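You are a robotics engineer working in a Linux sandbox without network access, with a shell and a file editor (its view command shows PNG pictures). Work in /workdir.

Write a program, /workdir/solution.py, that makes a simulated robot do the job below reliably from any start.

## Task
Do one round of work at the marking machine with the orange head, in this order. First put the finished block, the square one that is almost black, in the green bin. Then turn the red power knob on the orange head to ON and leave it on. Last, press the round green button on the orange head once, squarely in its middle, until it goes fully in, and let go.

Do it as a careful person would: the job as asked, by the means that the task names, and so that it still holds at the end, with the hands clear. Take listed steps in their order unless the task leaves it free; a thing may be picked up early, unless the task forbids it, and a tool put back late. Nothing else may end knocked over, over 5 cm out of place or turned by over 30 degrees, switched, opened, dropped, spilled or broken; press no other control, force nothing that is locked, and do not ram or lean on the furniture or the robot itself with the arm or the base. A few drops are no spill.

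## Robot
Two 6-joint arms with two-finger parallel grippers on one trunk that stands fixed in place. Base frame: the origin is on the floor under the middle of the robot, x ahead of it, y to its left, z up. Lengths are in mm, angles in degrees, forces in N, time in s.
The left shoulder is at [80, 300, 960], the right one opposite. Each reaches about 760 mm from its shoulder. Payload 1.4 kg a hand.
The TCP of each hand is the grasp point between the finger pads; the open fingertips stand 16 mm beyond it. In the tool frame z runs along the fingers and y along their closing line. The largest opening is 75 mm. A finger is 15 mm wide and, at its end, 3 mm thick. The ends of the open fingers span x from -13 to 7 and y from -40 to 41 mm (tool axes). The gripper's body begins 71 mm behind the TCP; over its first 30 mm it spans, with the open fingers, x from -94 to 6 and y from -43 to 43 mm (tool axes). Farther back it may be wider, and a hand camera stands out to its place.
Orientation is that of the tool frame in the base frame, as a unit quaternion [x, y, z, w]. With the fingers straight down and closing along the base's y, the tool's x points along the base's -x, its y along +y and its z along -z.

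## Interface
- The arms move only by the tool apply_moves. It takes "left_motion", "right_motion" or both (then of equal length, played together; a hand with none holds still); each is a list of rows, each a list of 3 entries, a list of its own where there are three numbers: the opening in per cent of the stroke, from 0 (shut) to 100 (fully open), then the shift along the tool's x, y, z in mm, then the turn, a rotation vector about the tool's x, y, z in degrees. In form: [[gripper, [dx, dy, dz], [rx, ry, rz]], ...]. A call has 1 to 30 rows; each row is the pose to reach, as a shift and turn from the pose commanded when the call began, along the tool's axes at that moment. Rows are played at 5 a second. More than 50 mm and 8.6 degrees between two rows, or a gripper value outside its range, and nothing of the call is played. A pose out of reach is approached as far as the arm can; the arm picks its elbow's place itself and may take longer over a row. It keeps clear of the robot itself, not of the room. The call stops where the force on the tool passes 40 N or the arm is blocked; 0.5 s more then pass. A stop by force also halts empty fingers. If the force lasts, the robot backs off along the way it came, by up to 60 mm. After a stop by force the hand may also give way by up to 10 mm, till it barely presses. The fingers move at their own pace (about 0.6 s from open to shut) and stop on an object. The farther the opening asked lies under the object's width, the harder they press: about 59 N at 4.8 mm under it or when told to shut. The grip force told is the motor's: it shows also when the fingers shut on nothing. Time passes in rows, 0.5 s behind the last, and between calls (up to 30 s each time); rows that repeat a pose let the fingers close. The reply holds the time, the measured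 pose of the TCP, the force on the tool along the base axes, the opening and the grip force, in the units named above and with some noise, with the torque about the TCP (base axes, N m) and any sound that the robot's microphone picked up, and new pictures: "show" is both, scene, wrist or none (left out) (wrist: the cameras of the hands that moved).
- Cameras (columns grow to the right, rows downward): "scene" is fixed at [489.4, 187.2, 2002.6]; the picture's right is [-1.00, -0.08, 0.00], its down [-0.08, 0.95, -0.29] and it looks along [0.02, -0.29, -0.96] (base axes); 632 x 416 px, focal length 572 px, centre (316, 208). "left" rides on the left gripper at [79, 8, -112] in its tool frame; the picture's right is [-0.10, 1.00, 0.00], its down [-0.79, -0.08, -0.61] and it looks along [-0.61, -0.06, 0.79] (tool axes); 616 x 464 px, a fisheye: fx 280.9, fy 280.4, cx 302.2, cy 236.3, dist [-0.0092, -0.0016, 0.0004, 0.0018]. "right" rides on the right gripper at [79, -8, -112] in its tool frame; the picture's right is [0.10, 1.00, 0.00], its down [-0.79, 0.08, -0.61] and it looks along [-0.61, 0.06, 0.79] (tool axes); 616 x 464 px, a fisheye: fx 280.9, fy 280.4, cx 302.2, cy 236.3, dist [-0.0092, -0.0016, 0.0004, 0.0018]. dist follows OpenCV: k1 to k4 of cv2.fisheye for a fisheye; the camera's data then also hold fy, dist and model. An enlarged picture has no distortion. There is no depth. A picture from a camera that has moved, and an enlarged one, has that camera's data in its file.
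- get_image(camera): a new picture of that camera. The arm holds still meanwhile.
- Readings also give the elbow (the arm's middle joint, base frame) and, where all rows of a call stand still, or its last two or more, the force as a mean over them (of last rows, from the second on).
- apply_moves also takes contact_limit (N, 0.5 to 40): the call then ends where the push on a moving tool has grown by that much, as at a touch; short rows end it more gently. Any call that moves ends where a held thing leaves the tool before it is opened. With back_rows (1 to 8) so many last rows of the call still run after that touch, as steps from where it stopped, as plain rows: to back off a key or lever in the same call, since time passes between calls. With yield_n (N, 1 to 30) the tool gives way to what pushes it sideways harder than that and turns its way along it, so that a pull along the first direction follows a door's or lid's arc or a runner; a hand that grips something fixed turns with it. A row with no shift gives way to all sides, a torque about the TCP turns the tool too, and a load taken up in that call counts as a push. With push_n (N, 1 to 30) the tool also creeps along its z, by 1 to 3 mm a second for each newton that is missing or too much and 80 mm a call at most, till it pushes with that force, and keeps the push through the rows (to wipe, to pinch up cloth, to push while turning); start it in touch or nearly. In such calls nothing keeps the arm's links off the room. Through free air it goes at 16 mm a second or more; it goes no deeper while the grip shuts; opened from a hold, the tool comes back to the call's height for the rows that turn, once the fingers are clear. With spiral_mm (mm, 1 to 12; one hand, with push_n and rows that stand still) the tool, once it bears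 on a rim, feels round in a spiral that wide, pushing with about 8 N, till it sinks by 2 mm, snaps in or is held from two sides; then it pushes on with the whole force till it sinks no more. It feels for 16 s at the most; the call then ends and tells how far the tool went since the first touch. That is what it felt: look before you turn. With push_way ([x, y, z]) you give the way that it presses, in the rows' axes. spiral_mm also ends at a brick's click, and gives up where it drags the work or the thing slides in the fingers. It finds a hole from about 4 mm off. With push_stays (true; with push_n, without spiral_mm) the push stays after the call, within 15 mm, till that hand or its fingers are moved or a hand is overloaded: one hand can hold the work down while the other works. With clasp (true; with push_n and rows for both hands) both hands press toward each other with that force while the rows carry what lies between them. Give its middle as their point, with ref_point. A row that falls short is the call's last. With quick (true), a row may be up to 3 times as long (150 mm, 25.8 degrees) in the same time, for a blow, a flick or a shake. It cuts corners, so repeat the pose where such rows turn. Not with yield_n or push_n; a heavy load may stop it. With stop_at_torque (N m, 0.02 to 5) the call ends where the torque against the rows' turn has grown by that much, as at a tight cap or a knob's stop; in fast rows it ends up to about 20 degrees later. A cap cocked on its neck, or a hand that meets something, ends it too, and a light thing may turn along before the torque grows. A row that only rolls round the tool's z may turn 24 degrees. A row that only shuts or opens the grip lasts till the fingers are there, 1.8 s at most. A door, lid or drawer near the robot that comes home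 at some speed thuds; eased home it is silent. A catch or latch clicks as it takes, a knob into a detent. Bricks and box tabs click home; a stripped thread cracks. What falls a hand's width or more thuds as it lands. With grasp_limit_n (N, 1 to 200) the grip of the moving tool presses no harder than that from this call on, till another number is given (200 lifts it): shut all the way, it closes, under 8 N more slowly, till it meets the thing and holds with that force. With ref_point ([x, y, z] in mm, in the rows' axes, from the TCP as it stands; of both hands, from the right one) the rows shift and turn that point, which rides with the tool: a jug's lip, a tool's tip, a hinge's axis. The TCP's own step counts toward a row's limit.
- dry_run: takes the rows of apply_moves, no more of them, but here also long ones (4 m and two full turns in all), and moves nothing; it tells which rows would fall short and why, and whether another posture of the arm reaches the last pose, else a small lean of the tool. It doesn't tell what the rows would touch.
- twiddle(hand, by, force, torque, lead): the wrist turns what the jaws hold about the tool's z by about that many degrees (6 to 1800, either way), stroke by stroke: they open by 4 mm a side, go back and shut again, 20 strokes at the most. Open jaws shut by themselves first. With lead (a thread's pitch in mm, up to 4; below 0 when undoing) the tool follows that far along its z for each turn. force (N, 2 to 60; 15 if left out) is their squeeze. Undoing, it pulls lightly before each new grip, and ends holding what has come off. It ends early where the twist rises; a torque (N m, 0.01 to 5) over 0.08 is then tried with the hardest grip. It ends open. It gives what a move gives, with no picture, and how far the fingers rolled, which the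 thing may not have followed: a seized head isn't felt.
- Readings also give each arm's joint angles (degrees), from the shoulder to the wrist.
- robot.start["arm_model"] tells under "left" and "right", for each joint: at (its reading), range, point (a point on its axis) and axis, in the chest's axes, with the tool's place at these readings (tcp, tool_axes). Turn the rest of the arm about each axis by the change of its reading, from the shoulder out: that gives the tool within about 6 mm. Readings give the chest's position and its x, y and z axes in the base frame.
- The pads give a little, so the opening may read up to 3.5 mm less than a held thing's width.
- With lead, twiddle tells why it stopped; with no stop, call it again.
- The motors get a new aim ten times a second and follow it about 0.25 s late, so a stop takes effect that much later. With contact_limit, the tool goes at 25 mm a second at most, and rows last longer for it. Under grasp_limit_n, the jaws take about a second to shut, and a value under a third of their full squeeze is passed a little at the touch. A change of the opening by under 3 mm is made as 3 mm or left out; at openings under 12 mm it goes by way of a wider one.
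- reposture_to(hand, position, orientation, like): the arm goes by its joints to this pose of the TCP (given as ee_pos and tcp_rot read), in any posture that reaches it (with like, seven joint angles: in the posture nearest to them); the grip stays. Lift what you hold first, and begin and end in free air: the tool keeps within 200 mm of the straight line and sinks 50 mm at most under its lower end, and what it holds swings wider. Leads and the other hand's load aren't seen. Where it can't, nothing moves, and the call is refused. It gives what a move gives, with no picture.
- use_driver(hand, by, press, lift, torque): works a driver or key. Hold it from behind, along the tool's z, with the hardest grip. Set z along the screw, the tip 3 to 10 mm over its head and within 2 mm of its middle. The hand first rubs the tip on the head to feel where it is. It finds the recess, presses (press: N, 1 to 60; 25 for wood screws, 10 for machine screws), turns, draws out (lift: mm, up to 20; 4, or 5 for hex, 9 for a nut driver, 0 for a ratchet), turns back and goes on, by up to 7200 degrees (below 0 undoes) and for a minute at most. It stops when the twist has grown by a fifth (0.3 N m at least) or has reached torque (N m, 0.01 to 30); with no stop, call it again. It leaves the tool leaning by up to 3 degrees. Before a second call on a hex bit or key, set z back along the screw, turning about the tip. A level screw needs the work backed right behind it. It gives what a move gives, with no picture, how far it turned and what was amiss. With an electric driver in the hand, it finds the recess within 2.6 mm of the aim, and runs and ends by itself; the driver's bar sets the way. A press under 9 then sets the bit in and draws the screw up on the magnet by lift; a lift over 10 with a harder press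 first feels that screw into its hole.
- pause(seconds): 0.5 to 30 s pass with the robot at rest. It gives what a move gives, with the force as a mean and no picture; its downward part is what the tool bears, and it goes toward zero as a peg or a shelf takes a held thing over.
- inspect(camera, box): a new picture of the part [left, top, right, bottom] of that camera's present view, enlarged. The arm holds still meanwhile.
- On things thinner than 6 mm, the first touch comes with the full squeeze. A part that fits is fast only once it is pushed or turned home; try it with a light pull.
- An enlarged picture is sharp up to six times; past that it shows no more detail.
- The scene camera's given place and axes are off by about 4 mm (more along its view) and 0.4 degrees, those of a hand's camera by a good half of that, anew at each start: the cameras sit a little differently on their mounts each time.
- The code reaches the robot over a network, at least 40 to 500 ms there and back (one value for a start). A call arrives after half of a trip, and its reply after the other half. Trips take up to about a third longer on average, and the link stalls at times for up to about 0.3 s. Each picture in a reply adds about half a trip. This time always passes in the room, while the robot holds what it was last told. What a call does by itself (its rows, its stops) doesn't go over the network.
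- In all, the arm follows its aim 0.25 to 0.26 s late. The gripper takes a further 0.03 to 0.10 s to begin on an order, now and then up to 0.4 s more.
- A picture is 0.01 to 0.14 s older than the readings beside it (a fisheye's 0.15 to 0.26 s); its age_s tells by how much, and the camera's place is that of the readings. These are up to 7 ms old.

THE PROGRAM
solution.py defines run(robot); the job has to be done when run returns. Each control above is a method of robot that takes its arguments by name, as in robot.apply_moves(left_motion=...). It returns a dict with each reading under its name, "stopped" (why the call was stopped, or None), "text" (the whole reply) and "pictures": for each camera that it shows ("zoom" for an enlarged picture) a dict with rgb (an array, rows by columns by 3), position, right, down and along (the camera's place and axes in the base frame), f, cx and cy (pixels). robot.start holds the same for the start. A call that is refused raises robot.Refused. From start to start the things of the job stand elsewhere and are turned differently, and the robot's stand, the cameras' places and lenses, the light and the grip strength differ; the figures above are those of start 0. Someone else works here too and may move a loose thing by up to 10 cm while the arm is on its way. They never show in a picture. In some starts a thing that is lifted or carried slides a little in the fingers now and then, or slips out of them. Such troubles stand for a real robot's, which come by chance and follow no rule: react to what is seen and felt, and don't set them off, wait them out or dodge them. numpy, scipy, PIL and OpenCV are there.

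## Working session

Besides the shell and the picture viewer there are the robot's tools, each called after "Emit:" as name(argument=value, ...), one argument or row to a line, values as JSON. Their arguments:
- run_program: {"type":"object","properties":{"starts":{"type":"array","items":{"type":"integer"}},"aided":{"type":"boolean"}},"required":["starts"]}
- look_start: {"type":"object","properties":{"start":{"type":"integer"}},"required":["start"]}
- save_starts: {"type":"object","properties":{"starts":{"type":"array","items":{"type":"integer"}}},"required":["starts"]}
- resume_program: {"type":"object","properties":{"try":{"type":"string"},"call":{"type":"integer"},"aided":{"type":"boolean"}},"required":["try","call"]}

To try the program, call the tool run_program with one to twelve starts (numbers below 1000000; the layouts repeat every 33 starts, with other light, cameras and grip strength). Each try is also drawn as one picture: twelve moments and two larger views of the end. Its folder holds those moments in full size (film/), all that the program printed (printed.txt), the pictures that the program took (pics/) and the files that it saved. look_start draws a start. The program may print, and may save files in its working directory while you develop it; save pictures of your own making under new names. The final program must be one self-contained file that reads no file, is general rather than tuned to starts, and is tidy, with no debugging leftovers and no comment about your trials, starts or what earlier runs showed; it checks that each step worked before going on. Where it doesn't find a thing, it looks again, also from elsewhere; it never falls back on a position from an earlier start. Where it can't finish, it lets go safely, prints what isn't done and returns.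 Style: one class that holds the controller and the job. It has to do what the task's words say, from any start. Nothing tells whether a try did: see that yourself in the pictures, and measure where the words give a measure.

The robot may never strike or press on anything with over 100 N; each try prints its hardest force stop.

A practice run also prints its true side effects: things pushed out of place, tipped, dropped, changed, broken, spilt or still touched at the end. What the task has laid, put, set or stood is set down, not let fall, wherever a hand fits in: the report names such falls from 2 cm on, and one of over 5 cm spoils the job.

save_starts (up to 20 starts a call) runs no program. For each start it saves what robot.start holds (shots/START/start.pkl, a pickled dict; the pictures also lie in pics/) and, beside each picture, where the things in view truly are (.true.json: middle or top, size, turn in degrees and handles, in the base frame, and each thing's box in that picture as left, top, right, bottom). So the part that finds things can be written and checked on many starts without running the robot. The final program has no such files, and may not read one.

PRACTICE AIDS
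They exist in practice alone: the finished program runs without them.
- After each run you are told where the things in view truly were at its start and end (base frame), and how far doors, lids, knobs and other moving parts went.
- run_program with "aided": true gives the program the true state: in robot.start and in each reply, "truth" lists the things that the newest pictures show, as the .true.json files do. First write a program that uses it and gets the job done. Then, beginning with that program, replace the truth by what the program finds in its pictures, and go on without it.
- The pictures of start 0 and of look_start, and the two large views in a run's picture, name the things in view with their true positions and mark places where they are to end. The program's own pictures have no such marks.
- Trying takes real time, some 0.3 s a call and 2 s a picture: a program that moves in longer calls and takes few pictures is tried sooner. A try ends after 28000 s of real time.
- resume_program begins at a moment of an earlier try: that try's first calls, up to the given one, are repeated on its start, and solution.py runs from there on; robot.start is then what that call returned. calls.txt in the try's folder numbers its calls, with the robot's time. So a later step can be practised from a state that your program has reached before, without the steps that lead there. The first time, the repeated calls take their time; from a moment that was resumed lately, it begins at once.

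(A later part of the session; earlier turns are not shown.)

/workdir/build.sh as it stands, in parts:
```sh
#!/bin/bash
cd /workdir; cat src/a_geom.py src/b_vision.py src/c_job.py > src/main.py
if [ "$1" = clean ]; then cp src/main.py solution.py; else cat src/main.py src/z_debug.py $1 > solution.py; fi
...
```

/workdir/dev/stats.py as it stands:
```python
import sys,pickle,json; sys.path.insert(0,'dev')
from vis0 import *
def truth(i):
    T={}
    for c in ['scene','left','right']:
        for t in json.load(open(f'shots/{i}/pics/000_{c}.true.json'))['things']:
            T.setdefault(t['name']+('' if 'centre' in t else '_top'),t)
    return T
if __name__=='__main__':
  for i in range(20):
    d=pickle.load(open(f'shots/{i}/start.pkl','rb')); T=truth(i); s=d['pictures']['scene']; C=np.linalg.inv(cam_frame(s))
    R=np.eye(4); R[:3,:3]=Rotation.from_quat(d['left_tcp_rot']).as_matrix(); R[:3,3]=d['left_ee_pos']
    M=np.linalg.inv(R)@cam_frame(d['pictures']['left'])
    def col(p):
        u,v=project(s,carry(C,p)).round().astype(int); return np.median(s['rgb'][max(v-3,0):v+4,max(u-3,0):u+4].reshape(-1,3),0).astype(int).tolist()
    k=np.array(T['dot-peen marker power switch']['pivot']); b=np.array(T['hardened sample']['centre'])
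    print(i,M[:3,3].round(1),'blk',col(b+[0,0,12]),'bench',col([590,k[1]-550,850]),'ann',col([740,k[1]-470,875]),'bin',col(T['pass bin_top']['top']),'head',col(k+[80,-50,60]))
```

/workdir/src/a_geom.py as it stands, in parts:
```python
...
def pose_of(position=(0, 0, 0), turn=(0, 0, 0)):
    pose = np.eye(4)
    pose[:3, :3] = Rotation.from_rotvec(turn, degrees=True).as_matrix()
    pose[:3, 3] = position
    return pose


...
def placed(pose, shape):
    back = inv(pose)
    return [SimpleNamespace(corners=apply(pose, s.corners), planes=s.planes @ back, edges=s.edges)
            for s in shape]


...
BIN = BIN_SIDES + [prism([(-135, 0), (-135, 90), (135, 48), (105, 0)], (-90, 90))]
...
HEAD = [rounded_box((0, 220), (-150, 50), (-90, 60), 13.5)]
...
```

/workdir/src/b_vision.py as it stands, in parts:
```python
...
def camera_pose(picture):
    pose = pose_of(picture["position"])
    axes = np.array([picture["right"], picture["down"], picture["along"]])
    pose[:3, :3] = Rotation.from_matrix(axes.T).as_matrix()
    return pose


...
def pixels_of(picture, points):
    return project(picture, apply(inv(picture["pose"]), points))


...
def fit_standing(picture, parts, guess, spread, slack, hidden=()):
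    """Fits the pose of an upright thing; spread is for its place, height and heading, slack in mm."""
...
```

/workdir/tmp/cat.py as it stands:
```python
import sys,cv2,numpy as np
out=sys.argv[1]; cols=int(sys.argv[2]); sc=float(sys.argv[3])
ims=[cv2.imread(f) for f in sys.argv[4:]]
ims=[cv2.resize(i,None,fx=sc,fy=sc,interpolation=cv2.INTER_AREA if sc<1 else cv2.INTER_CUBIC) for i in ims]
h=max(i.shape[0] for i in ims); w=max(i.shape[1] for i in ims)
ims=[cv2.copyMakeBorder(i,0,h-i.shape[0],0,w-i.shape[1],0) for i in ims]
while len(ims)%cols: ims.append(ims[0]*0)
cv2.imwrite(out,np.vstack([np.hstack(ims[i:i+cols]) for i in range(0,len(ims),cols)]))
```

Emit:
run_program(
  starts=[0,3,6,1],
  aided=true,
)

```text
start 0: the program ran to its end; ended at 174 s after 126 calls; force stops 0; side effects: none; picture: runs/007_start0/film.png
truly, at the start (base frame, mm): hardened sample middle [573.0, -299.0, 862.0], turned -173.0 degrees; pass bin top [780.0, -220.0, 852.0], turned 90.0 degrees; dot-peen marker power switch middle [656.0, 100.0, 1090.0], turned to 0.0 degrees (shut 0.0, open 90.0); dot-peen marker mark button middle [662.0, 0.0, 1080.0], slid to -0.0 (shut 0.0, open 5.0); annealed sample middle [740.0, -360.0, 862.0], turned 90.0 degrees; pass bin middle [780.0, -220.0, 895.0], turned 90.0 degrees; anvil wipe middle [780.0, 350.0, 853.0], its own corners [[839.0, 268.0, 851.0], [841.0, 274.0, 853.0], [838.0, 275.0, 854.0], [833.0, 272.0, 856.0]], 27% lying open; dot-peen marker stylus carriage middle [710.0, 50.0, 969.0], slid to 0.0 (shut -16.0, open 16.0); aluminium block middle [730.0, 50.0, 892.0], turned 90.0 degrees; demagnetiser power switch middle [616.0, 690.0, 898.0], turned to 0.0 degrees (shut 0.0, open 90.0)
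truly, at the end (base frame, mm): hardened sample middle [728.0, -231.0, 865.0], turned 179.0 degrees; pass bin top [780.0, -220.0, 852.0], turned 90.0 degrees; dot-peen marker power switch middle [656.0, 100.0, 1090.0], turned to 90.0 degrees (shut 0.0, open 90.0); dot-peen marker mark button middle [662.0, 0.0, 1080.0], slid to -0.0 (shut 0.0, open 5.0); annealed sample middle [740.0, -360.0, 862.0], turned 90.0 degrees; pass bin middle [780.0, -220.0, 895.0], turned 90.0 degrees; dot-peen marker stylus carriage middle [710.0, 50.0, 969.0], slid to 0.4 (shut -16.0, open 16.0); anvil wipe middle [780.0, 350.0, 853.0], its own corners [[839.0, 268.0, 851.0], [841.0, 274.0, 853.0], [838.0, 275.0, 854.0], [833.0, 272.0, 856.0]], 27% lying open; demagnetiser power switch middle [616.0, 690.0, 898.0], turned to 0.0 degrees (shut 0.0, open 90.0); dot-peen marker pin middle [710.0, 50.0, 921.0], slid to 0.5 (shut 0.0, open 7.0)
truly, parts that move: dot-peen marker power switch turns from 0 (shut) to 90 (open) degrees: 0 at the start, 0 to 90 on the way, 90 at the end; dot-peen marker mark button slides from 0 (shut) to 5 (open) mm: -0 at the start, -0 to 5 on the way, -0 at the end; dot-peen marker stylus carriage slides from -16 (shut) to 16 (open) mm: 0 at the start, -6.1 to 9.5 on the way, 0.4 at the end; demagnetiser power switch turns from 0 (shut) to 90 (open) degrees: 0 at the start, 0 to 0 on the way, 0 at the end; hardness tester anvil slides from 0 (shut) to 28 (open) mm: 0 at the start, 0 to 0 on the way, 0 at the end; hardness tester anvil handwheel turns from 0 (shut) to 720 (open) degrees: 0 at the start, 0 to 0 on the way, 0 at the end; hardness tester load lever turns from 0 (shut) to 70 (open) degrees: 0 at the start, 0 to 0 on the way, 0 at the end; dot-peen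 marker pin slides from 0 (shut) to 7 (open) mm: 0 at the start, 0 to 5.7 on the way, 0.5 at the end
Done: put the block in the bin.
Done: turn the power knob to ON.
Done: press the button.

start 3: the program ran to its end; ended at 83 s after 89 calls; force stops 3, the hardest at 44 N; side effects: pass bin was pushed out of place; sample hard is still touched; picture: runs/007_start3/film.png
truly, at the start (base frame, mm): hardened sample middle [520.0, -4.0, 862.0], turned -153.0 degrees; pass bin top [780.0, -120.0, 852.0], turned 90.0 degrees; dot-peen marker power switch middle [656.0, 200.0, 1090.0], turned to 0.0 degrees (shut 0.0, open 90.0); dot-peen marker mark button middle [662.0, 100.0, 1080.0], slid to -0.0 (shut 0.0, open 5.0); annealed sample middle [740.0, -260.0, 862.0], turned 90.0 degrees; dot-peen marker stylus carriage middle [710.0, 150.0, 969.0], slid to 0.0 (shut -16.0, open 16.0); aluminium block middle [730.0, 150.0, 892.0], turned 90.0 degrees; anvil wipe middle [780.0, 450.0, 853.0], its own corners [[839.0, 368.0, 851.0], [841.0, 374.0, 853.0], [838.0, 375.0, 854.0], [833.0, 372.0, 856.0]], 27% lying open; pass bin middle [780.0, -120.0, 895.0], turned 90.0 degrees; hardness tester anvil middle [730.0, -550.0, 987.0], slid to 0.0 (shut 0.0, open 28.0)
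truly, at the end (base frame, mm): hardened sample middle [753.0, -123.0, 904.0], turned -179.0 degrees; pass bin top [916.0, -109.0, 852.0], turned 93.0 degrees; dot-peen marker power switch middle [656.0, 200.0, 1090.0], turned to 0.0 degrees (shut 0.0, open 90.0); dot-peen marker mark button middle [662.0, 100.0, 1080.0], slid to -0.0 (shut 0.0, open 5.0); annealed sample middle [740.0, -260.0, 862.0], turned 90.0 degrees; pass bin middle [916.0, -109.0, 895.0], turned 93.0 degrees; aluminium block middle [730.0, 150.0, 892.0], turned 90.0 degrees; dot-peen marker stylus carriage middle [710.0, 150.0, 969.0], slid to 0.0 (shut -16.0, open 16.0); hardness log sheet middle [1020.0, -310.0, 850.0], its own corners [[900.0, -220.0, 850.0], [900.0, -400.0, 850.0], [1140.0, -400.0, 850.0], [1140.0, -220.0, 850.0]], 100% lying open; anvil wipe middle [780.0, 450.0, 853.0], its own corners [[839.0, 368.0, 851.0], [841.0, 374.0, 853.0], [838.0, 375.0, 854.0], [833.0, 372.0, 856.0]], 27% lying open; hardness tester anvil middle [730.0, -550.0, 987.0], slid to 0.0 (shut 0.0, open 28.0)
truly, parts that move: dot-peen marker power switch turns from 0 (shut) to 90 (open) degrees: 0 at the start, 0 to 0 on the way, 0 at the end; dot-peen marker mark button slides from 0 (shut) to 5 (open) mm: -0 at the start, -0 to -0 on the way, -0 at the end; dot-peen marker stylus carriage slides from -16 (shut) to 16 (open) mm: 0 at the start, 0 to 0 on the way, 0 at the end; hardness tester anvil slides from 0 (shut) to 28 (open) mm: 0 at the start, 0 to 0 on the way, 0 at the end; dot-peen marker pin slides from 0 (shut) to 7 (open) mm: 0 at the start, 0 to 0 on the way, 0 at the end
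Not done: put the block in the bin; turn the power knob to ON; press the button (the hand can't get into the bin).

start 6: the program ran to its end; ended at 149 s after 133 calls; force stops 0; side effects: none; picture: runs/007_start6/film.png
truly, at the start (base frame, mm): hardened sample middle [571.0, -255.0, 862.0], turned -178.0 degrees; pass bin top [819.0, -152.0, 852.0], turned -89.0 degrees; dot-peen marker power switch middle [656.0, 150.0, 1090.0], turned to 0.0 degrees (shut 0.0, open 90.0); dot-peen marker mark button middle [662.0, 50.0, 1080.0], slid to -0.0 (shut 0.0, open 5.0); annealed sample middle [740.0, -310.0, 862.0], turned 90.0 degrees; dot-peen marker stylus carriage middle [710.0, 100.0, 969.0], slid to 0.0 (shut -16.0, open 16.0); aluminium block middle [730.0, 100.0, 892.0], turned 90.0 degrees; anvil wipe middle [780.0, 400.0, 853.0], its own corners [[839.0, 318.0, 851.0], [841.0, 324.0, 853.0], [838.0, 325.0, 854.0], [833.0, 322.0, 856.0]], 27% lying open
truly, at the end (base frame, mm): hardened sample middle [735.0, -165.0, 865.0], turned 180.0 degrees; pass bin top [816.0, -152.0, 852.0], turned -89.0 degrees; dot-peen marker power switch middle [656.0, 150.0, 1090.0], turned to 90.0 degrees (shut 0.0, open 90.0); dot-peen marker mark button middle [662.0, 50.0, 1080.0], slid to -0.0 (shut 0.0, open 5.0); dot-peen marker stylus carriage middle [710.0, 100.0, 969.0], slid to 0.4 (shut -16.0, open 16.0); dot-peen marker pin middle [710.0, 100.0, 921.0], slid to 0.5 (shut 0.0, open 7.0); annealed sample middle [740.0, -310.0, 862.0], turned 90.0 degrees; aluminium block middle [730.0, 100.0, 892.0], turned 90.0 degrees; anvil wipe middle [780.0, 400.0, 853.0], its own corners [[839.0, 318.0, 851.0], [841.0, 324.0, 853.0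], [838.0, 325.0, 854.0], [833.0, 322.0, 856.0]], 27% lying open; hardness tester anvil middle [730.0, -600.0, 987.0], slid to 0.0 (shut 0.0, open 28.0)
truly, parts that move: dot-peen marker power switch turns from 0 (shut) to 90 (open) degrees: 0 at the start, 0 to 90 on the way, 90 at the end; dot-peen marker mark button slides from 0 (shut) to 5 (open) mm: -0 at the start, -0 to 5 on the way, -0 at the end; dot-peen marker stylus carriage slides from -16 (shut) to 16 (open) mm: 0 at the start, -10.5 to 8.9 on the way, 0.4 at the end; hardness tester anvil slides from 0 (shut) to 28 (open) mm: 0 at the start, 0 to 0 on the way, 0 at the end; dot-peen marker pin slides from 0 (shut) to 7 (open) mm: 0 at the start, 0 to 0.5 on the way, 0.5 at the end; hardness tester load lever turns from 0 (shut) to 70 (open) degrees: 0 at the start, 0 to 0 on the way, 0 at the end
Done: put the block in the bin.
Done: turn the power knob to ON.
Done: press the button.

start 1: the program ran to its end; ended at 289 s after 244 calls; force stops 0; side effects: none; picture: runs/007_start1/film.png
truly, at the start (base frame, mm): hardened sample middle [586.0, -192.0, 862.0], turned -1.0 degrees; pass bin top [780.0, -170.0, 852.0], turned 90.0 degrees; dot-peen marker power switch middle [656.0, 150.0, 1090.0], turned to 0.0 degrees (shut 0.0, open 90.0); dot-peen marker mark button middle [662.0, 50.0, 1080.0], slid to -0.0 (shut 0.0, open 5.0); annealed sample middle [740.0, -310.0, 862.0], turned 90.0 degrees; dot-peen marker stylus carriage middle [710.0, 100.0, 969.0], slid to 0.0 (shut -16.0, open 16.0); aluminium block middle [730.0, 100.0, 892.0], turned 90.0 degrees; pass bin middle [780.0, -170.0, 895.0], turned 90.0 degrees; anvil wipe middle [780.0, 400.0, 853.0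], its own corners [[839.0, 318.0, 851.0], [841.0, 324.0, 853.0], [838.0, 325.0, 854.0], [833.0, 322.0, 856.0]], 27% lying open
truly, at the end (base frame, mm): hardened sample middle [577.0, -98.0, 862.0], turned -2.0 degrees; pass bin top [780.0, -170.0, 852.0], turned 90.0 degrees; dot-peen marker power switch middle [656.0, 150.0, 1090.0], turned to 0.0 degrees (shut 0.0, open 90.0); dot-peen marker mark button middle [662.0, 50.0, 1080.0], slid to -0.0 (shut 0.0, open 5.0); dot-peen marker stylus carriage middle [710.0, 100.0, 969.0], slid to 0.0 (shut -16.0, open 16.0); aluminium block middle [730.0, 100.0, 892.0], turned 90.0 degrees; annealed sample middle [740.0, -310.0, 862.0], turned 90.0 degrees; anvil wipe middle [780.0, 400.0, 853.0], its own corners [[839.0, 318.0, 851.0], [841.0, 324.0, 853.0], [838.0, 325.0, 854.0], [833.0, 322.0, 856.0]], 27% lying open; pass bin middle [780.0, -170.0, 895.0], turned 90.0 degrees; hardness tester anvil middle [730.0, -600.0, 987.0], slid to 0.0 (shut 0.0, open 28.0)
truly, parts that move: dot-peen marker power switch turns from 0 (shut) to 90 (open) degrees: 0 at the start, 0 to 0 on the way, 0 at the end; dot-peen marker mark button slides from 0 (shut) to 5 (open) mm: -0 at the start, -0 to -0 on the way, -0 at the end; dot-peen marker stylus carriage slides from -16 (shut) to 16 (open) mm: 0 at the start, 0 to 0 on the way, 0 at the end; hardness tester anvil slides from 0 (shut) to 28 (open) mm: 0 at the start, 0 to 0 on the way, 0 at the end
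Not done: put the block in the bin; turn the power knob to ON; press the button (the block could not be got into the bin).
```

```bash
cd /workdir && cut -c1-190 runs/007_start3/trace.txt | grep -v "fit #" | sed 's/<put_block_in_bin//; s/<run//' | head -120
```

```text
#1 t1.6 travel r to [ 397.4 -299.8  974.5] miss [-0.9 -0.4 -4.7 -0.   0.8  0. ] lead [0.9 0.4 4.7] F [-1.  0. -2.] g 75.0
   find_machine [ 666.   206.6 1091.1] h-0.0
   find_bin [ 776.8 -114.4  846.5] h-0.0
   fit_block [517.    0.6 859.3] h27.3 0.46
   fit_block [842.8 -27.  859.3] h0.0 0.54
   fit_block [733.4 -26.9 859.4] h-0.2 0.52
   fit_block [ 738.7 -254.4  858.5] h-0.2 0.46
   find_block None
   TEXT right hand out of reach, approached as far as the arm can: row 2 (row 2: joint 4 at its end (1 is at the shoulder); short by 11.0 mm and 0.0 degrees)
#10 t7.0 travel<look_for<search r to [ 470. -300. 1190.] miss [ -57.9    0.5 -169.     0.3   11.     0.3] lead [-111.8   -0.3  173.7] F [ 4. -1.  2.] g 75.0
   fit_block [516.9   0.5 858.7] h27.3 0.47
   fit_block [845.5 -27.  859.3] h0.0 0.54
   fit_block [733.4 -26.9 859.4] h-0.1 0.53
   fit_block [ 738.7 -254.4  858.3] h89.9 0.47
   find_block None
   sight 0.94 error [-4.3 -0.2 -5.   0.5  0.3  2.1] at [ 407.8 -299.7 1016. ]
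   fit_block [515.5   1.3 860.9] h27.9 0.90
   darkness 0.24
   darkness 0.24
   find_block [515.5   1.3 860.9] h27.9
   plan_grip [513.8   0.3 867.9] tilt 35 h28
#19 t14.5 travel<reach_for_block<pick_block r to [488.4 -13.1 958.8] miss [-13.3  -8.9 -96.5  -0.7   0.6  -1.2] lead [-76.7   8.6 186.5] F [-6. -4.  2.] g 75.0
   sight 0.91 error [-5.8  0.6 -5.  -1.8  0.   1.3] at [473.6 -21.2 862.3]
   fit_block [523.6 -28.9 849.2] h90.0 0.32
#23 t17.0 travel<withdraw_right_hand r to [448.  -31.6 954. ] miss [ 15.7   9.7 -91.3   1.3  -2.7   0.4] lead [-92.4  -1.1 181.3] F [6. 3. 1.] g 75.0
#25 t21.4 travel<stand_back<withdraw_right_hand r to [ 390. -330. 1060.] miss [ 11.6  -0.5 -89.2  -0.8   2.8   0.3] lead [-101.6   -0.6  179.2] F [-2.  0. -2.] g 75.0
   find_bin [ 776.8 -114.4  846.5] h-0.0
   find_block_in_bin None
   fit_block [540.8 -63.9 861.4] h20.5 0.66
   darkness 0.26
   darkness 0.26
   fit_block [849.4 -27.  859.5] h-0.0 0.54
   fit_block [734.8 -26.9 859.4] h-0.1 0.54
   fit_block [ 738.7 -254.4  858.5] h-0.2 0.48
   find_block [540.8 -63.9 861.4] h20.5
   plan_grip [539.  -64.6 868.4] tilt 35 h21
#34 t28.4 travel<reach_for_block<pick_block r to [512.1 -74.7 959.4] miss [ -9.7  -6.7 -95.7  -0.   -0.9  -0.3] lead [-80.3   6.  185.7] F [-3. -4.  5.] g 74.7
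   sight 0.70 error [-4.7  1.  -5.4 -1.8 -0.7  1.1] at [503.5 -80.9 863.3]
   sight 0.00 error [-4.7  1.  -5.4 -1.8 -0.7  1.1] at [503.5 -80.9 863.3]
   fit_block [540.7 -65.6 858.4] h21.0 0.78
   plan_grip [538.8 -66.4 865.4] tilt 35 h21
#38 t30.6 settle<reach_for_block<pick_block r to [514.7 -75.6 947.3] miss [ -8.9  -3.2 -85.   -0.8   0.2   0.4] lead [-71.4   9.2 175. ] F [-11.  -6.   9.] g 74.7
#39 t31.6 settle<reach_for_block<pick_block r to [514.7 -75.6 947.3] miss [ -7.   -2.6 -85.5  -0.8   1.8   0. ] lead [-64.4  11.8 175.5] F [-11.  -6.  13.] g 75.0
#40 t32.6 settle<reach_for_block<pick_block r to [514.7 -75.6 947.3] miss [ -6.6  -2.6 -85.7  -0.8   1.7   0. ] lead [-57.8  14.3 175.7] F [-9. -5. 17.] g 75.0
#41 t33.6 settle<reach_for_block<pick_block r to [514.7 -75.6 947.3] miss [ -6.4  -2.5 -85.8  -0.7   1.6  -0.1] lead [-51.3  16.8 175.8] F [-8. -5. 20.] g 75.0
#42 t34.7 settle<reach_for_block<pick_block r to [514.7 -75.6 947.3] miss [ -6.2  -2.3 -86.1  -0.5   1.1  -0. ] lead [-45.1  19.1 176.1] F [-13.  -7.  21.] g 75.0
   sight 0.88 error [-6.1  0.3 -3.1 -1.9 -0.   1.1] at [507.1 -78.6 863.5]
   STOP stopped in row 4 (right hand): the force on the tool passed its limit at 40 N (the readings are from after the stop); the commanded pose is now the measured one
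   TEXT stops so far: 1, the hardest at 40 N
   TEXT stopped in row 4 (right hand): the force on the tool passed its limit at 40 N (the readings are from after the stop); the commanded pose is now the measured one
#44 t36.2 settle<reach_for_block<pick_block r to [526.  -71.3 909.1] miss [-20.9  -8.8 -43.5  -1.1   2.6   0.3] lead [-45.1  19.1 176.1] F [3. 1. 3.] g 75.0
   sight 0.85 error [-5.   1.9 -5.2 -1.7 -0.2  1.3] at [506.1 -78.4 863.5]
   TEXT stops so far: 1, the hardest at 40 N
#46 t38.4 settle<reach_for_block<pick_block r to [532.4 -68.8 887.3] miss [-27.3  -8.9 -32.6  -0.1   0.2   0.5] lead [-17.8  28.  122.6] F [-16.  -9.  31.] g 74.7
   STOP stopped in row 2 (right hand): the force on the tool passed its limit at 44 N (the readings are from after the stop); the commanded pose is now the measured one
   TEXT stops so far: 2, the hardest at 44 N
   TEXT stopped in row 2 (right hand): the force on the tool passed its limit at 44 N (the readings are from after the stop); the commanded pose is now the measured one
#47 t39.3 settle<reach_for_block<pick_block r to [532.4 -68.8 887.3] miss [-32.5 -11.7 -24.2  -0.6   1.5   1.1] lead [-17.8  28.  122.6] F [ 0. -0.  4.] g 75.0
   sight 0.92 error [-4.9  1.8 -4.6 -1.7 -0.1  1.3] at [500.  -80.7 863.6]
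   TEXT stops so far: 2, the hardest at 44 N
#49 t41.2 settle<reach_for_block<pick_block r to [538.8 -66.4 865.4] miss [-33.2 -11.   -4.6  -1.6   3.6   0.9] lead [15.4 39.  94.6] F [-16.  -9.  25.] g 74.7
   STOP stopped in row 3 (right hand): the force on the tool passed its limit at 40 N (the readings are from after the stop); the commanded pose is now the measured one
   TEXT stops so far: 3, the hardest at 44 N
   TEXT stopped in row 3 (right hand): the force on the tool passed its limit at 40 N (the readings are from after the stop); the commanded pose is now the measured one
#50 t42.3 settle<reach_for_block<pick_block r to [538.8 -66.4 865.4] miss [-37.5 -13.5  -1.4  -2.3   5.6   1.7] lead [15.4 39.  94.6] F [3. 1. 4.] g 75.0
   sight 0.88 error [-5.1  2.1 -4.9 -1.6 -0.1  1.3] at [501.1 -79.5 863.8]
   TEXT stops so far: 3, the hardest at 44 N
#52 t43.9 settle<reach_for_block<pick_block r to [538.8 -66.4 865.4] miss [-12.3  -3.4  -3.   -0.1   0.7   0.1] lead [27.7 42.4 93. ] F [-12.  -5.   9.] g 75.0
   TEXT stops so far: 3, the hardest at 44 N
#53 t44.9 settle<reach_for_block<pick_block r to [538.8 -66.4 865.4] miss [-4.   1.6 -3.  -0.   0.5  0.7] lead [31.7 40.8 93. ] F [-7. -5. 11.] g 75.0
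   TEXT stops so far: 3, the hardest at 44 N
#54 t45.9 settle<reach_for_block<pick_block r to [538.8 -66.4 865.4] miss [ 0.4  0.7 -3.2  0.2 -0.2 -0.3] lead [31.4 40.2 93.2] F [-12.  -6.  11.] g 75.0
   TEXT stops so far: 3, the hardest at 44 N
#55 t47.0 settle<reach_for_block<pick_block r to [538.8 -66.4 865.4] miss [ 0.5  0.7 -3.2  0.2 -0.2 -0.3] lead [30.9 39.5 93.2] F [-13.  -6.  11.] g 75.0
   TEXT stops so far: 3, the hardest at 44 N
#56 t48.0 settle<reach_for_block<pick_block r to [538.8 -66.4 865.4] miss [ 1.4  1.3 -3.2  0.2 -0.2  0. ] lead [29.5 38.2 93.2] F [-13.  -6.  10.] g 75.0
   TEXT stops so far: 3, the hardest at 44 N
   TEXT stops so far: 3, the hardest at 44 N
#58 t50.6 settle<pick_block r to [555.  -60.5 892.8] miss [  4.7   1.4 -28.3  -0.6   1.5   0.2] lead [ 10.   32.2 118.3] F [-8. -3. -0.] g 49.9
   TEXT stops so far: 3, the hardest at 44 N
#59 t51.6 settle<pick_block r to [555.  -60.5 892.8] miss [  5.5   1.5 -28.5   0.    0.1  -0.1] lead [  4.5  30.7 118.5] F [4. 3. 2.] g 49.9
   TEXT stops so far: 3, the hardest at 44 N
#60 t52.6 settle<pick_block r to [555.  -60.5 892.8] miss [  4.8   1.6 -27.2   0.6  -1.   -0.1] lead [ -0.3  29.1 117.2] F [7. 3. 1.] g 49.9
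   TEXT stops so far: 3, the hardest at 44 N
#61 t53.7 settle<pick_block r to [555.  -60.5 892.8] miss [  2.2  -0.3 -27.7  -0.1  -0.4  -0.3] lead [ -2.5  29.4 117.7] F [ 6.  2. -1.] g 49.9
   TEXT stops so far: 3, the hardest at 44 N
#62 t54.7 settle<pick_block r to [555.  -60.5 892.8] miss [ -0.5  -1.3 -28.   -0.1   0.2  -0.3] lead [ -2.   30.7 118. ] F [ 0. -0. -2.] g 49.9
   plan_way_in [ 730.7 -124.4  882.4] tilt 60 h-0 lowest 3 centre fall 11 held [14.6  0.2 -6.1] 0.3s
   TEXT stops so far: 3, the hardest at 44 N
#63 t57.4 settle<carry_to_bin r to [ 554.5  -61.8 1004.4] miss [ 23.    2.1 -55.6  -2.6   4.6  -0.4] lead [-25.   28.6 145.6] F [-8. -4. -7.] g 49.9
   TEXT stops so far: 3, the hardest at 44 N
#64 t58.6 settle<carry_to_bin r to [ 554.5  -61.8 1004.4] miss [  0.   -4.5 -65.3  -1.1   2.4   0.1] lead [-25.   33.1 155.3] F [ 5.  2. -4.] g 49.9
   TEXT stops so far: 3, the hardest at 44 N
#65 t59.6 settle<carry_to_bin r to [ 554.5  -61.8 1004.4] miss [ -0.2   0.2 -65.6  -0.1   0.2   0.5] lead [-24.8  32.9 155.6] F [ 8.  4. -2.] g 49.9
   TEXT stops so far: 3, the hardest at 44 N
#66 t60.6 settle<carry_to_bin r to [ 554.5  -61.8 1004.4] miss [ -0.9   0.  -66.1  -0.1  -0.    0.1] lead [-23.9  32.9 156.1] F [ 8.  3. -4.] g 49.9
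   TEXT stops so far: 3, the hardest at 44 N
#67 t61.7 settle<carry_to_bin r to [ 554.5  -61.8 1004.4] miss [  0.6   1.  -65.6   0.2  -0.3  -0.1] lead [-24.5  31.9 155.6] F [ 8.  3. -4.] g 49.9
   TEXT stops so far: 3, the hardest at 44 N
#68 t63.5 settle<carry_to_bin r to [ 589.5 -124.3  999.4] miss [ -6.4   3.5 -82.4  -0.4   2.2   0.8] lead [-18.1  28.5 172.4] F [ 5.  3. -6.] g 49.9
   TEXT stops so far: 3, the hardest at 44 N
#69 t64.5 settle<carry_to_bin r to [ 589.5 -124.3  999.4] miss [  0.    1.5 -79.3   0.4  -0.2   0.3] lead [-18.1  27.  169.3] F [ 3.  2. -4.] g 49.9
   TEXT stops so far: 3, the hardest at 44 N
#70 t65.5 settle<carry_to_bin r to [ 589.5 -124.3  999.4] miss [ -1.1  -1.1 -81.6   0.1  -0.1  -0.2] lead [-17.   28.2 171.6] F [-1.  0. -6.] g 49.9
   TEXT stops so far: 3, the hardest at 44 N
#71 t66.5 settle<carry_to_bin r to [ 589.5 -124.3  999.4] miss [ -1.1  -0.9 -81.5   0.1  -0.1  -0.2] lead [-16.   29.1 171.5] F [-2. -2. -5.] g 49.9
   TEXT stops so far: 3, the hardest at 44 N
#72 t67.7 settle<carry_to_bin r to [ 589.5 -124.3  999.4] miss [ -0.8  -0.8 -81.2   0.1  -0.1  -0.2] lead [-15.2  29.9 171.2] F [-4. -2. -5.] g 49.9
   sight 0.81 error [-7.3  6.6 -7.7 -2.2  0.4  0.3] at [ 586.5 -120.7  915.4]
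   plan_way_in [ 732.2 -124.4  878.6] tilt 58 h-0 lowest 3 centre fall 11 held [ 7.  -0.4  0.8] 0.3s
   TEXT stops so far: 3, the hardest at 44 N
#74 t70.7 settle<carry_to_bin r to [ 694.3 -124.4  995.6] miss [ -12.5    2.1 -120.4    0.4    0.4   -0.4] lead [ -2.7  27.9 210.4] F [-16.  -4.  -5.] g 49.9
   TEXT stops so far: 3, the hardest at 44 N
#75 t71.7 settle<carry_to_bin r to [ 694.3 -124.4  995.6] miss [   0.1    0.7 -120.6    0.1   -0.1    0.1] lead [ -2.8  27.2 210.6] F [-4.  0. -2.] g 49.9
   TEXT stops so far: 3, the hardest at 44 N
#76 t72.7 settle<carry_to_bin r to [ 694.3 -124.4  995.6] miss [   1.3   -0.3 -121.7    0.2    0.     0.1] lead [ -4.1  27.6 211.7] F [-10.  -3.  -3.] g 49.9
   TEXT stops so far: 3, the hardest at 44 N
#77 t73.7 settle<carry_to_bin r to [ 694.3 -124.4  995.6] miss [   1.5   -0.3 -121.4    0.2   -0.1    0. ] lead [ -5.7  27.9 211.4] F [-1.  0. -3.] g 49.9
   TEXT stops so far: 3, the hardest at 44 N
#78 t74.7 settle<carry_to_bin r to [ 694.3 -124.4  995.6] miss [   1.3   -0.  -121.3   -0.1   -0.1   -0.1] lead [ -7.   28.  211.3] F [ 1.  1. -4.] g 49.9
```

```bash
cd /workdir && cut -c1-190 runs/007_start1/trace.txt | grep -v "fit #.*fit_standing" | sed 's/<put_block_in_bin//; s/<run//' | head -70
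```

```text
#1 t1.7 travel r to [ 397.3 -302.6  974.1] miss [-1.2 -0.6 -7.1 -0.1  1.  -0. ] lead [1.2 0.6 7.1] F [ 0. -0. -2.] g 74.9
   find_machine [ 668.6  141.8 1094.2] h-0.1
   find_bin [ 780.1 -179.9  856.2] h0.2
   fit_block [ 586.3 -203.1  868.6] h-1.5 0.62
   darkness 0.29
   darkness 0.29
   fit_block [ 729.5 -316.2  882.5] h88.9 0.35
   fit_block [966.7 138.3 881.8] h0.4 0.43
   fit_block [966.   56.2 881.8] h161.1 0.35
   find_block [ 586.3 -203.1  868.6] h-1.5
   plan_grip [ 584.3 -203.1  875.6] tilt 35 h-2
#10 t10.7 travel<reach_for_block<pick_block r to [ 555.6 -202.3  966.5] miss [-0.1  0.3 13.6  0.1 -1.4  0.5] lead [ 1.3  0.3 -6.5] F [-1. -1.  2.] g 74.9
   fit #11 check_mount<reach_for_block<pick_block dark 0.88 [1.3 1.7 1.7 0.  0.  0. ]
   fit #12 sight<sight_bin<reach_for_block green 0.84 [ -3.3 -10.8   4.3  -1.7   0.5   2.2]
   sight 0.84 error [ -3.3 -10.8   4.3  -1.7   0.5   2.2] at [ 552.2 -212.8  984.4]
   fit_block [ 588.2 -200.9  866. ] h88.4 0.96
   plan_grip [ 586.2 -200.9  873. ] tilt 35 h-2
#14 t14.2 settle<reach_for_block<pick_block r to [ 560.4 -200.1  954.8] miss [ 1.3 -1.5  0.1  0.  -0.1 -0.2] lead [-0.   1.8 -6.6] F [ 0. -0.  2.] g 74.9
   fit #15 sight<sight_block<reach_for_block dark 0.92 [ 1.2 -1.  -0.5  0.4  0.2  0.4]
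   sight 0.92 error [ -2.1 -11.8   3.8  -1.3   0.6   2.6] at [ 562.9 -202.7  954.4]
#16 t16.4 settle<reach_for_block<pick_block r to [ 572.5 -200.5  916.6] miss [ 1.4  0.8  0.5  0.4 -0.2 -0. ] lead [-1.4  1.  -7. ] F [ 0. -0.  3.] g 74.9
   fit #17 sight<sight_block<reach_for_block dark 0.00 [-0. -0. -0. -0.  0. -0.]
   sight 0.00 error [ -2.1 -11.8   3.8  -1.3   0.6   2.6] at [ 573.8 -199.7  917.1]
#18 t18.7 travel<withdraw_right_hand r to [ 545.1 -199.1 1007.9] miss [  0.6   1.5 -16.4  -0.4   1.4   0.1] lead [-2.  -0.4  9.3] F [ 0. -0. -1.] g 74.9
#20 t22.8 travel<stand_back<withdraw_right_hand r to [ 390. -330. 1060.] miss [-0.4  0.5  5.3 -0.4 -0.5 -0.7] lead [-1.8 -0.9  3.9] F [ 0.  1. -2.] g 74.9
   find_bin [ 780.  -180.   855.8] h0.2
   find_block_in_bin None
   fit_block [ 576.8 -108.2  864. ] h-2.1 0.63
   darkness 0.34
   darkness 0.34
   fit_block [ 729.4 -317.   878.5] h88.5 0.27
   fit_block [966.7 138.3 881.6] h0.1 0.43
   fit_block [966.2  56.4 880.9] h-18.7 0.34
   find_block [ 576.8 -108.2  864. ] h-2.1
   plan_grip [ 562.8 -107.7  871. ] tilt 35 h-2
#29 t32.0 travel<reach_for_block<pick_block r to [ 534.2 -106.6  961.9] miss [-4.7 -1.6  4.8  0.4  0.2  0.4] lead [ 3.   0.6 -0.9] F [-5. -4. -1.] g 74.9
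   fit #30 sight<sight_bin<reach_for_block green 0.84 [-3.5 -4.8  1.7  0.1  0.3  1. ]
   sight 0.84 error [ -5.6 -16.5   5.5  -1.2   0.9   3.6] at [ 525.9 -112.9  968.4]
   fit_block [ 576.3 -109.6  868.3] h-1.9 0.81
   plan_grip [ 574.3 -109.5  875.3] tilt 35 h-2
#32 t34.8 settle<reach_for_block<pick_block r to [ 548.5 -108.7  957.2] miss [ 1.5  2.1  2.4  0.4 -0.6  0.3] lead [ 1.5 -1.5 -3.3] F [-8. -4. -3.] g 74.9
   fit #33 sight<sight_block<reach_for_block dark 0.97 [-0.8  3.8 -0.5 -0.5 -0.3 -0.1]
   sight 0.97 error [ -6.4 -12.7   5.   -1.7   0.6   3.5] at [ 549.1 -102.7  959.1]
#34 t36.9 settle<reach_for_block<pick_block r to [ 560.5 -109.1  919. ] miss [-0.  -0.8  2.  -0.4 -0.  -0.6] lead [ 1.5 -0.7 -5.3] F [-2. -1.  1.] g 74.9
   fit #35 sight<sight_block<reach_for_block dark 0.81 [ 0.4  0.  -0.5  0.1  0.2 -0.1]
   sight 0.81 error [ -6.  -12.7   4.5  -1.6   0.8   3.5] at [ 560.9 -109.9  920.4]
#36 t38.9 settle<reach_for_block<pick_block r to [ 567.4 -109.3  897.1] miss [ 2.2  1.4  6.5  0.3 -0.9 -0. ] lead [ -0.7  -2.1 -11.8] F [-2.  0.  2.] g 74.9
#37 t40.1 settle<reach_for_block<pick_block r to [ 567.4 -109.3  897.1] miss [ 2.6  1.1  5.8  0.7 -0.6  0.3] lead [ -3.3  -3.1 -17.5] F [-2.  0.  5.] g 74.9
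#38 t41.4 settle<reach_for_block<pick_block r to [ 567.4 -109.3  897.1] miss [ 2.3  1.4  5.5  0.7 -0.6  0.3] lead [ -5.6  -4.5 -23. ] F [-4. -1.  4.] g 74.9
#39 t42.6 settle<reach_for_block<pick_block r to [ 567.4 -109.3  897.1] miss [ 2.1  2.1  5.2  0.6 -0.6  0.3] lead [ -7.8  -6.5 -28.2] F [-2. -2.  7.] g 74.9
#40 t43.8 settle<reach_for_block<pick_block r to [ 567.4 -109.3  897.1] miss [ 2.2  1.5  4.9  0.6 -0.6  0.2] lead [-10.  -8. -33.] F [-4. -1.  8.] g 74.9
   fit #41 sight<sight_block<reach_for_block dark 0.77 [ 0.7 -0.2  1.6 -0.1 -0.1 -0.4]
   sight 0.77 error [ -5.2 -12.9   6.1  -1.7   0.7   3.1] at [ 570.4 -108.1  903.6]
#42 t45.8 settle<reach_for_block<pick_block r to [ 574.3 -109.5  875.3] miss [-3.3  1.2 26.8  0.2 -0.4 -0. ] lead [ -6.7  -9.2 -59.9] F [-14.  -6.  14.] g 74.6
#43 t47.2 settle<reach_for_block<pick_block r to [ 574.3 -109.5  875.3] miss [-2.   1.7 25.5 -0.1 -0.5  1.1] lead [ -4.6 -10.8 -85.4] F [-16.  -6.  23.] g 74.6
   STOP stopped in row 3 (right hand): the arm was blocked (hand on something outside); the commanded pose is now the measured one
   TEXT stops so far: 1
   TEXT stopped in row 3 (right hand): the arm was blocked (hand on something outside); the commanded pose is now the measured one
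#44 t48.9 settle<reach_for_block<pick_block r to [ 574.3 -109.5  875.3] miss [-4.7  1.5 29.6  0.3  0.4  1.7] lead [ -4.6 -10.8 -85.4] F [3. 2. 5.] g 74.9
   fit #45 sight<sight_block<reach_for_block dark 0.77 [ 0.  -0.3 -1.  -0.1  0.   0.1]
   sight 0.77 error [ -5.2 -13.2   5.2  -1.8   0.7   3.2] at [ 569.6 -108.4  904. ]
   TEXT stops so far: 1
#46 t50.8 settle<reach_for_block<pick_block r to [ 574.3 -109.5  875.3] miss [ 2.   4.5 26.8  1.  -1.1  0.6] lead [  -6.6  -15.3 -112.1] F [-8. -4.  9.] g 74.9
   TEXT stops so far: 1
#47 t52.0 settle<reach_for_block<pick_block r to [ 574.3 -109.5  875.3] miss [ 2.5  3.6 26.8  0.8 -0.7  0.4] lead [  -9.2  -18.9 -116.8] F [-10.  -4.  10.] g 74.9
   TEXT stops so far: 1
#48 t53.2 settle<reach_for_block<pick_block r to [ 574.3 -109.5  875.3] miss [ 2.4  3.4 26.8  0.6 -0.6  0.4] lead [ -11.6  -22.3 -116.8] F [-10.  -3.   9.] g 74.9
   TEXT stops so far: 1
#49 t54.5 settle<reach_for_block<pick_block r to [ 574.3 -109.5  875.3] miss [ 2.2  3.3 26.8  0.8 -0.5  0.1] lead [ -13.8  -25.5 -116.8] F [-5. -1. 11.] g 74.9
   TEXT stops so far: 1
```

```bash
cd /workdir && python3 - <<'EOF'
import pickle,numpy as np
d=pickle.load(open('shots/0/start.pkl','rb'))
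m=d['arm_model']['right']
for k,v in m.items(): print(k,np.round(v,2).tolist() if not isinstance(v,(str,dict)) else v)
L=pickle.load(open('runs/007_start3/log.pkl','rb'))['log']; C=[e for e in L if e['kind']=='call']
print(C[9]['reply']['text']); print(C[9]['reply'].keys())
EOF
python3 dev/show.py 007_start3 tmp/a.png 4 0.6 6 7 9 29; python3 dev/show.py 007_start1 tmp/b.png 4 0.6 6 25 30 41; python3 tmp/cat.py tmp/a.png 1 1 tmp/a.png tmp/b.png
```

```text
at [-0.02, 26.76, 0.0, 93.25, 59.73, 89.59, -0.25]
range [[-148.0, 173.0], [-88.0, 118.0], [0.0, 0.0], [2.0, 175.0], [-88.0, 88.0], [2.0, 178.0], [-118.0, 118.0]]
point [[60.0, -300.0, -40.9], [80.0, -300.0, 0.0], [80.0, -300.0, 0.0], [198.9, -300.0, 235.7], [441.0, -300.1, 165.1], [480.9, -300.2, 91.3], [441.5, -299.9, 55.8]]
axis [[0.0, 0.0, 1.0], [0.0, 1.0, 0.0], [0.0, 0.0, 0.0], [0.0, 1.0, 0.0], [0.0, 1.0, 0.0], [-1.0, 0.0, -0.0], [0.0, 0.01, -1.0]]Traceback (most recent call last):
  File "<stdin>", line 4, in <module>
    return _wrapfunc(a, 'round', decimals=decimals, out=out)
    return _wrapit(obj, method, *args, **kwds)
    result = getattr(arr, method)(*args, **kwds)
numpy._core._exceptions._UFuncOutputCastingError: Cannot cast ufunc 'multiply' output from dtype('float64') to dtype('bool') with casting rule 'same_kind'
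```

View /workdir/tmp/a.png

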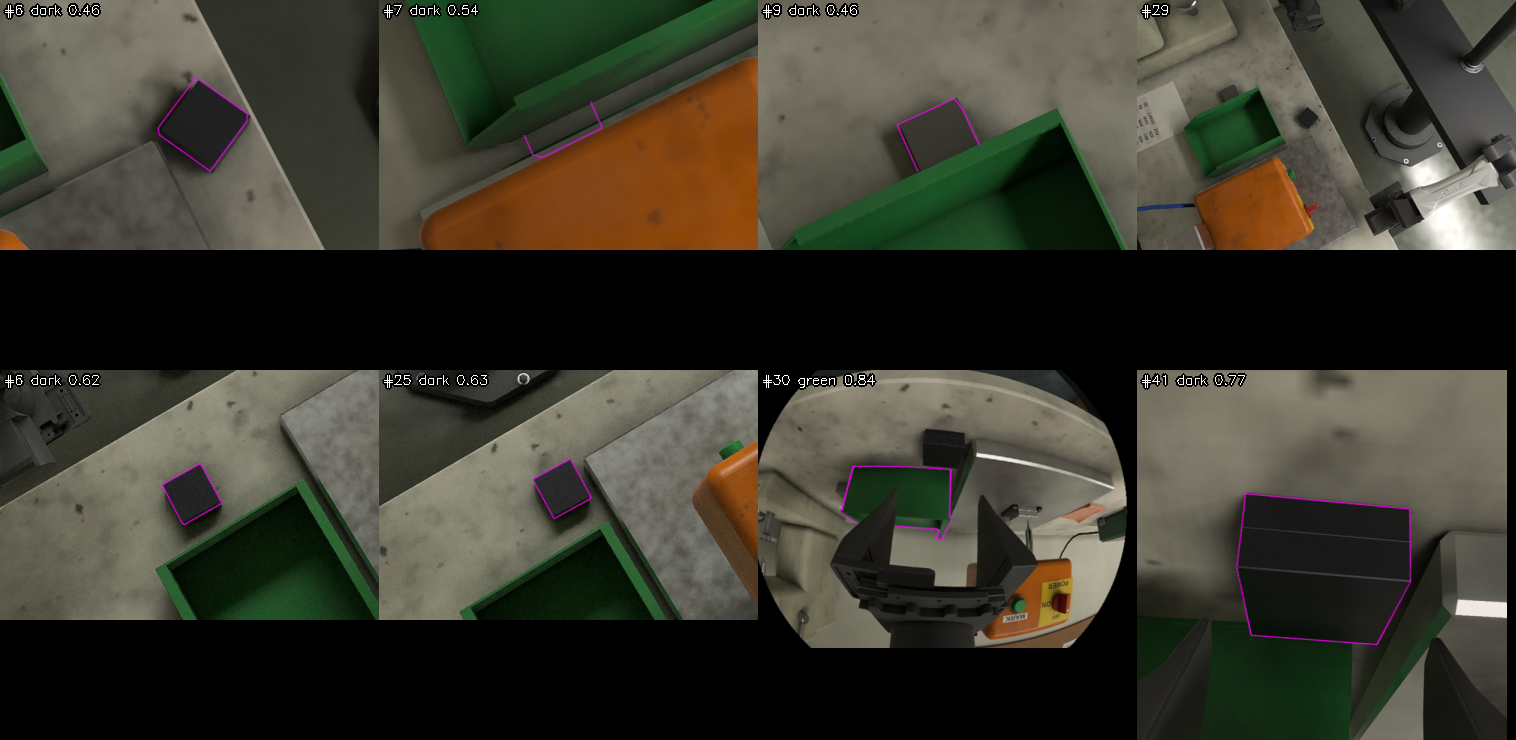

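```bash
cd /workdir && cat > dev/ortho.py <<'EOF'
import sys,pickle,json,time; sys.path.insert(0,'dev')
from stats import truth
exec(open('src/a_geom.py').read()+open('src/b_vision.py').read())
np.set_printoptions(suppress=True,precision=1,linewidth=200)
xs=np.arange(-150,400,1.); ys=np.arange(-260,160,1.); out={880:[],1145:[]}
for i in range(20):
    d=pickle.load(open(f'shots/{i}/start.pkl','rb')); T=truth(i); s=d['pictures']['scene']; s['pose']=camera_pose(s)
    k=np.array(T['dot-peen marker power switch']['pivot']); b=T['pass bin_top']
    B0=pose_of((*b['top'][:2],850),(0,0,b['yaw']-90))
    B,sh=fit_standing(s,{'green':BIN},B0,(30,10,1),20,placed(pose_of(k),HEAD))
    off=B[:3,3]-B0[:3,3]
    for z in out:
        G=np.stack([*np.meshgrid(k[0]+xs,k[1]+ys),np.full((len(ys),len(xs)),z)],-1)+off
        p=pixels_of(s,G).astype(np.float32); im=cv2.remap(s['rgb'],p[...,0],p[...,1],cv2.INTER_CUBIC,borderValue=(0,0,0)).astype(float)
        im/=np.median(im[im>0])/110; im[im.sum(-1)==0]=np.nan
        out[z].append(im)
ims=[]
for z in out:
    im=np.nan_to_num(np.nanmedian(out[z],axis=0)).clip(0,255).astype(np.uint8)[:,:,::-1]
    if z==880:
        g=im.astype(float)[...,0]-im.astype(float)[...,2]*.0
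        print('x profile',[(int(x),int(v)) for x,v in zip(xs[20:60:2],im[100:330,20:60:2].mean((0,2)))])
        print('y profile',[(int(y),int(v)) for y,v in zip(ys[30:70:2],im[30:70:2,50:100].mean((1,2)))])
    im=cv2.resize(im,None,fx=1.6,fy=1.6,interpolation=cv2.INTER_CUBIC)
    for x in range(-100,400,50): cv2.line(im,(int((x+150)*1.6),0),(int((x+150)*1.6),12),(0,0,255)); cv2.putText(im,str(x),(int((x+150)*1.6)-12,24),0,.4,(0,0,255))
    for y in range(-250,160,50): cv2.line(im,(0,int((y+260)*1.6)),(12,int((y+260)*1.6)),(0,0,255)); cv2.putText(im,str(y),(14,int((y+260)*1.6)+4),0,.4,(0,0,255))
    ims.append(im)
cv2.imwrite('tmp/a.png',np.hstack(ims))
EOF
python3 dev/ortho.py 2>/dev/null
```

```text
x profile [(-130, 135), (-128, 133), (-126, 130), (-124, 128), (-122, 126), (-120, 124), (-118, 121), (-116, 120), (-114, 119), (-112, 116), (-110, 108), (-108, 111), (-106, 114), (-104, 114), (-102, 114), (-100, 114), (-98, 114), (-96, 114), (-94, 114), (-92, 114)]
y profile [(-230, 123), (-228, 119), (-226, 116), (-224, 112), (-222, 107), (-220, 102), (-218, 96), (-216, 93), (-214, 88), (-212, 85), (-210, 87), (-208, 98), (-206, 106), (-204, 106), (-202, 105), (-200, 106), (-198, 106), (-196, 106), (-194, 104), (-192, 104)]
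```

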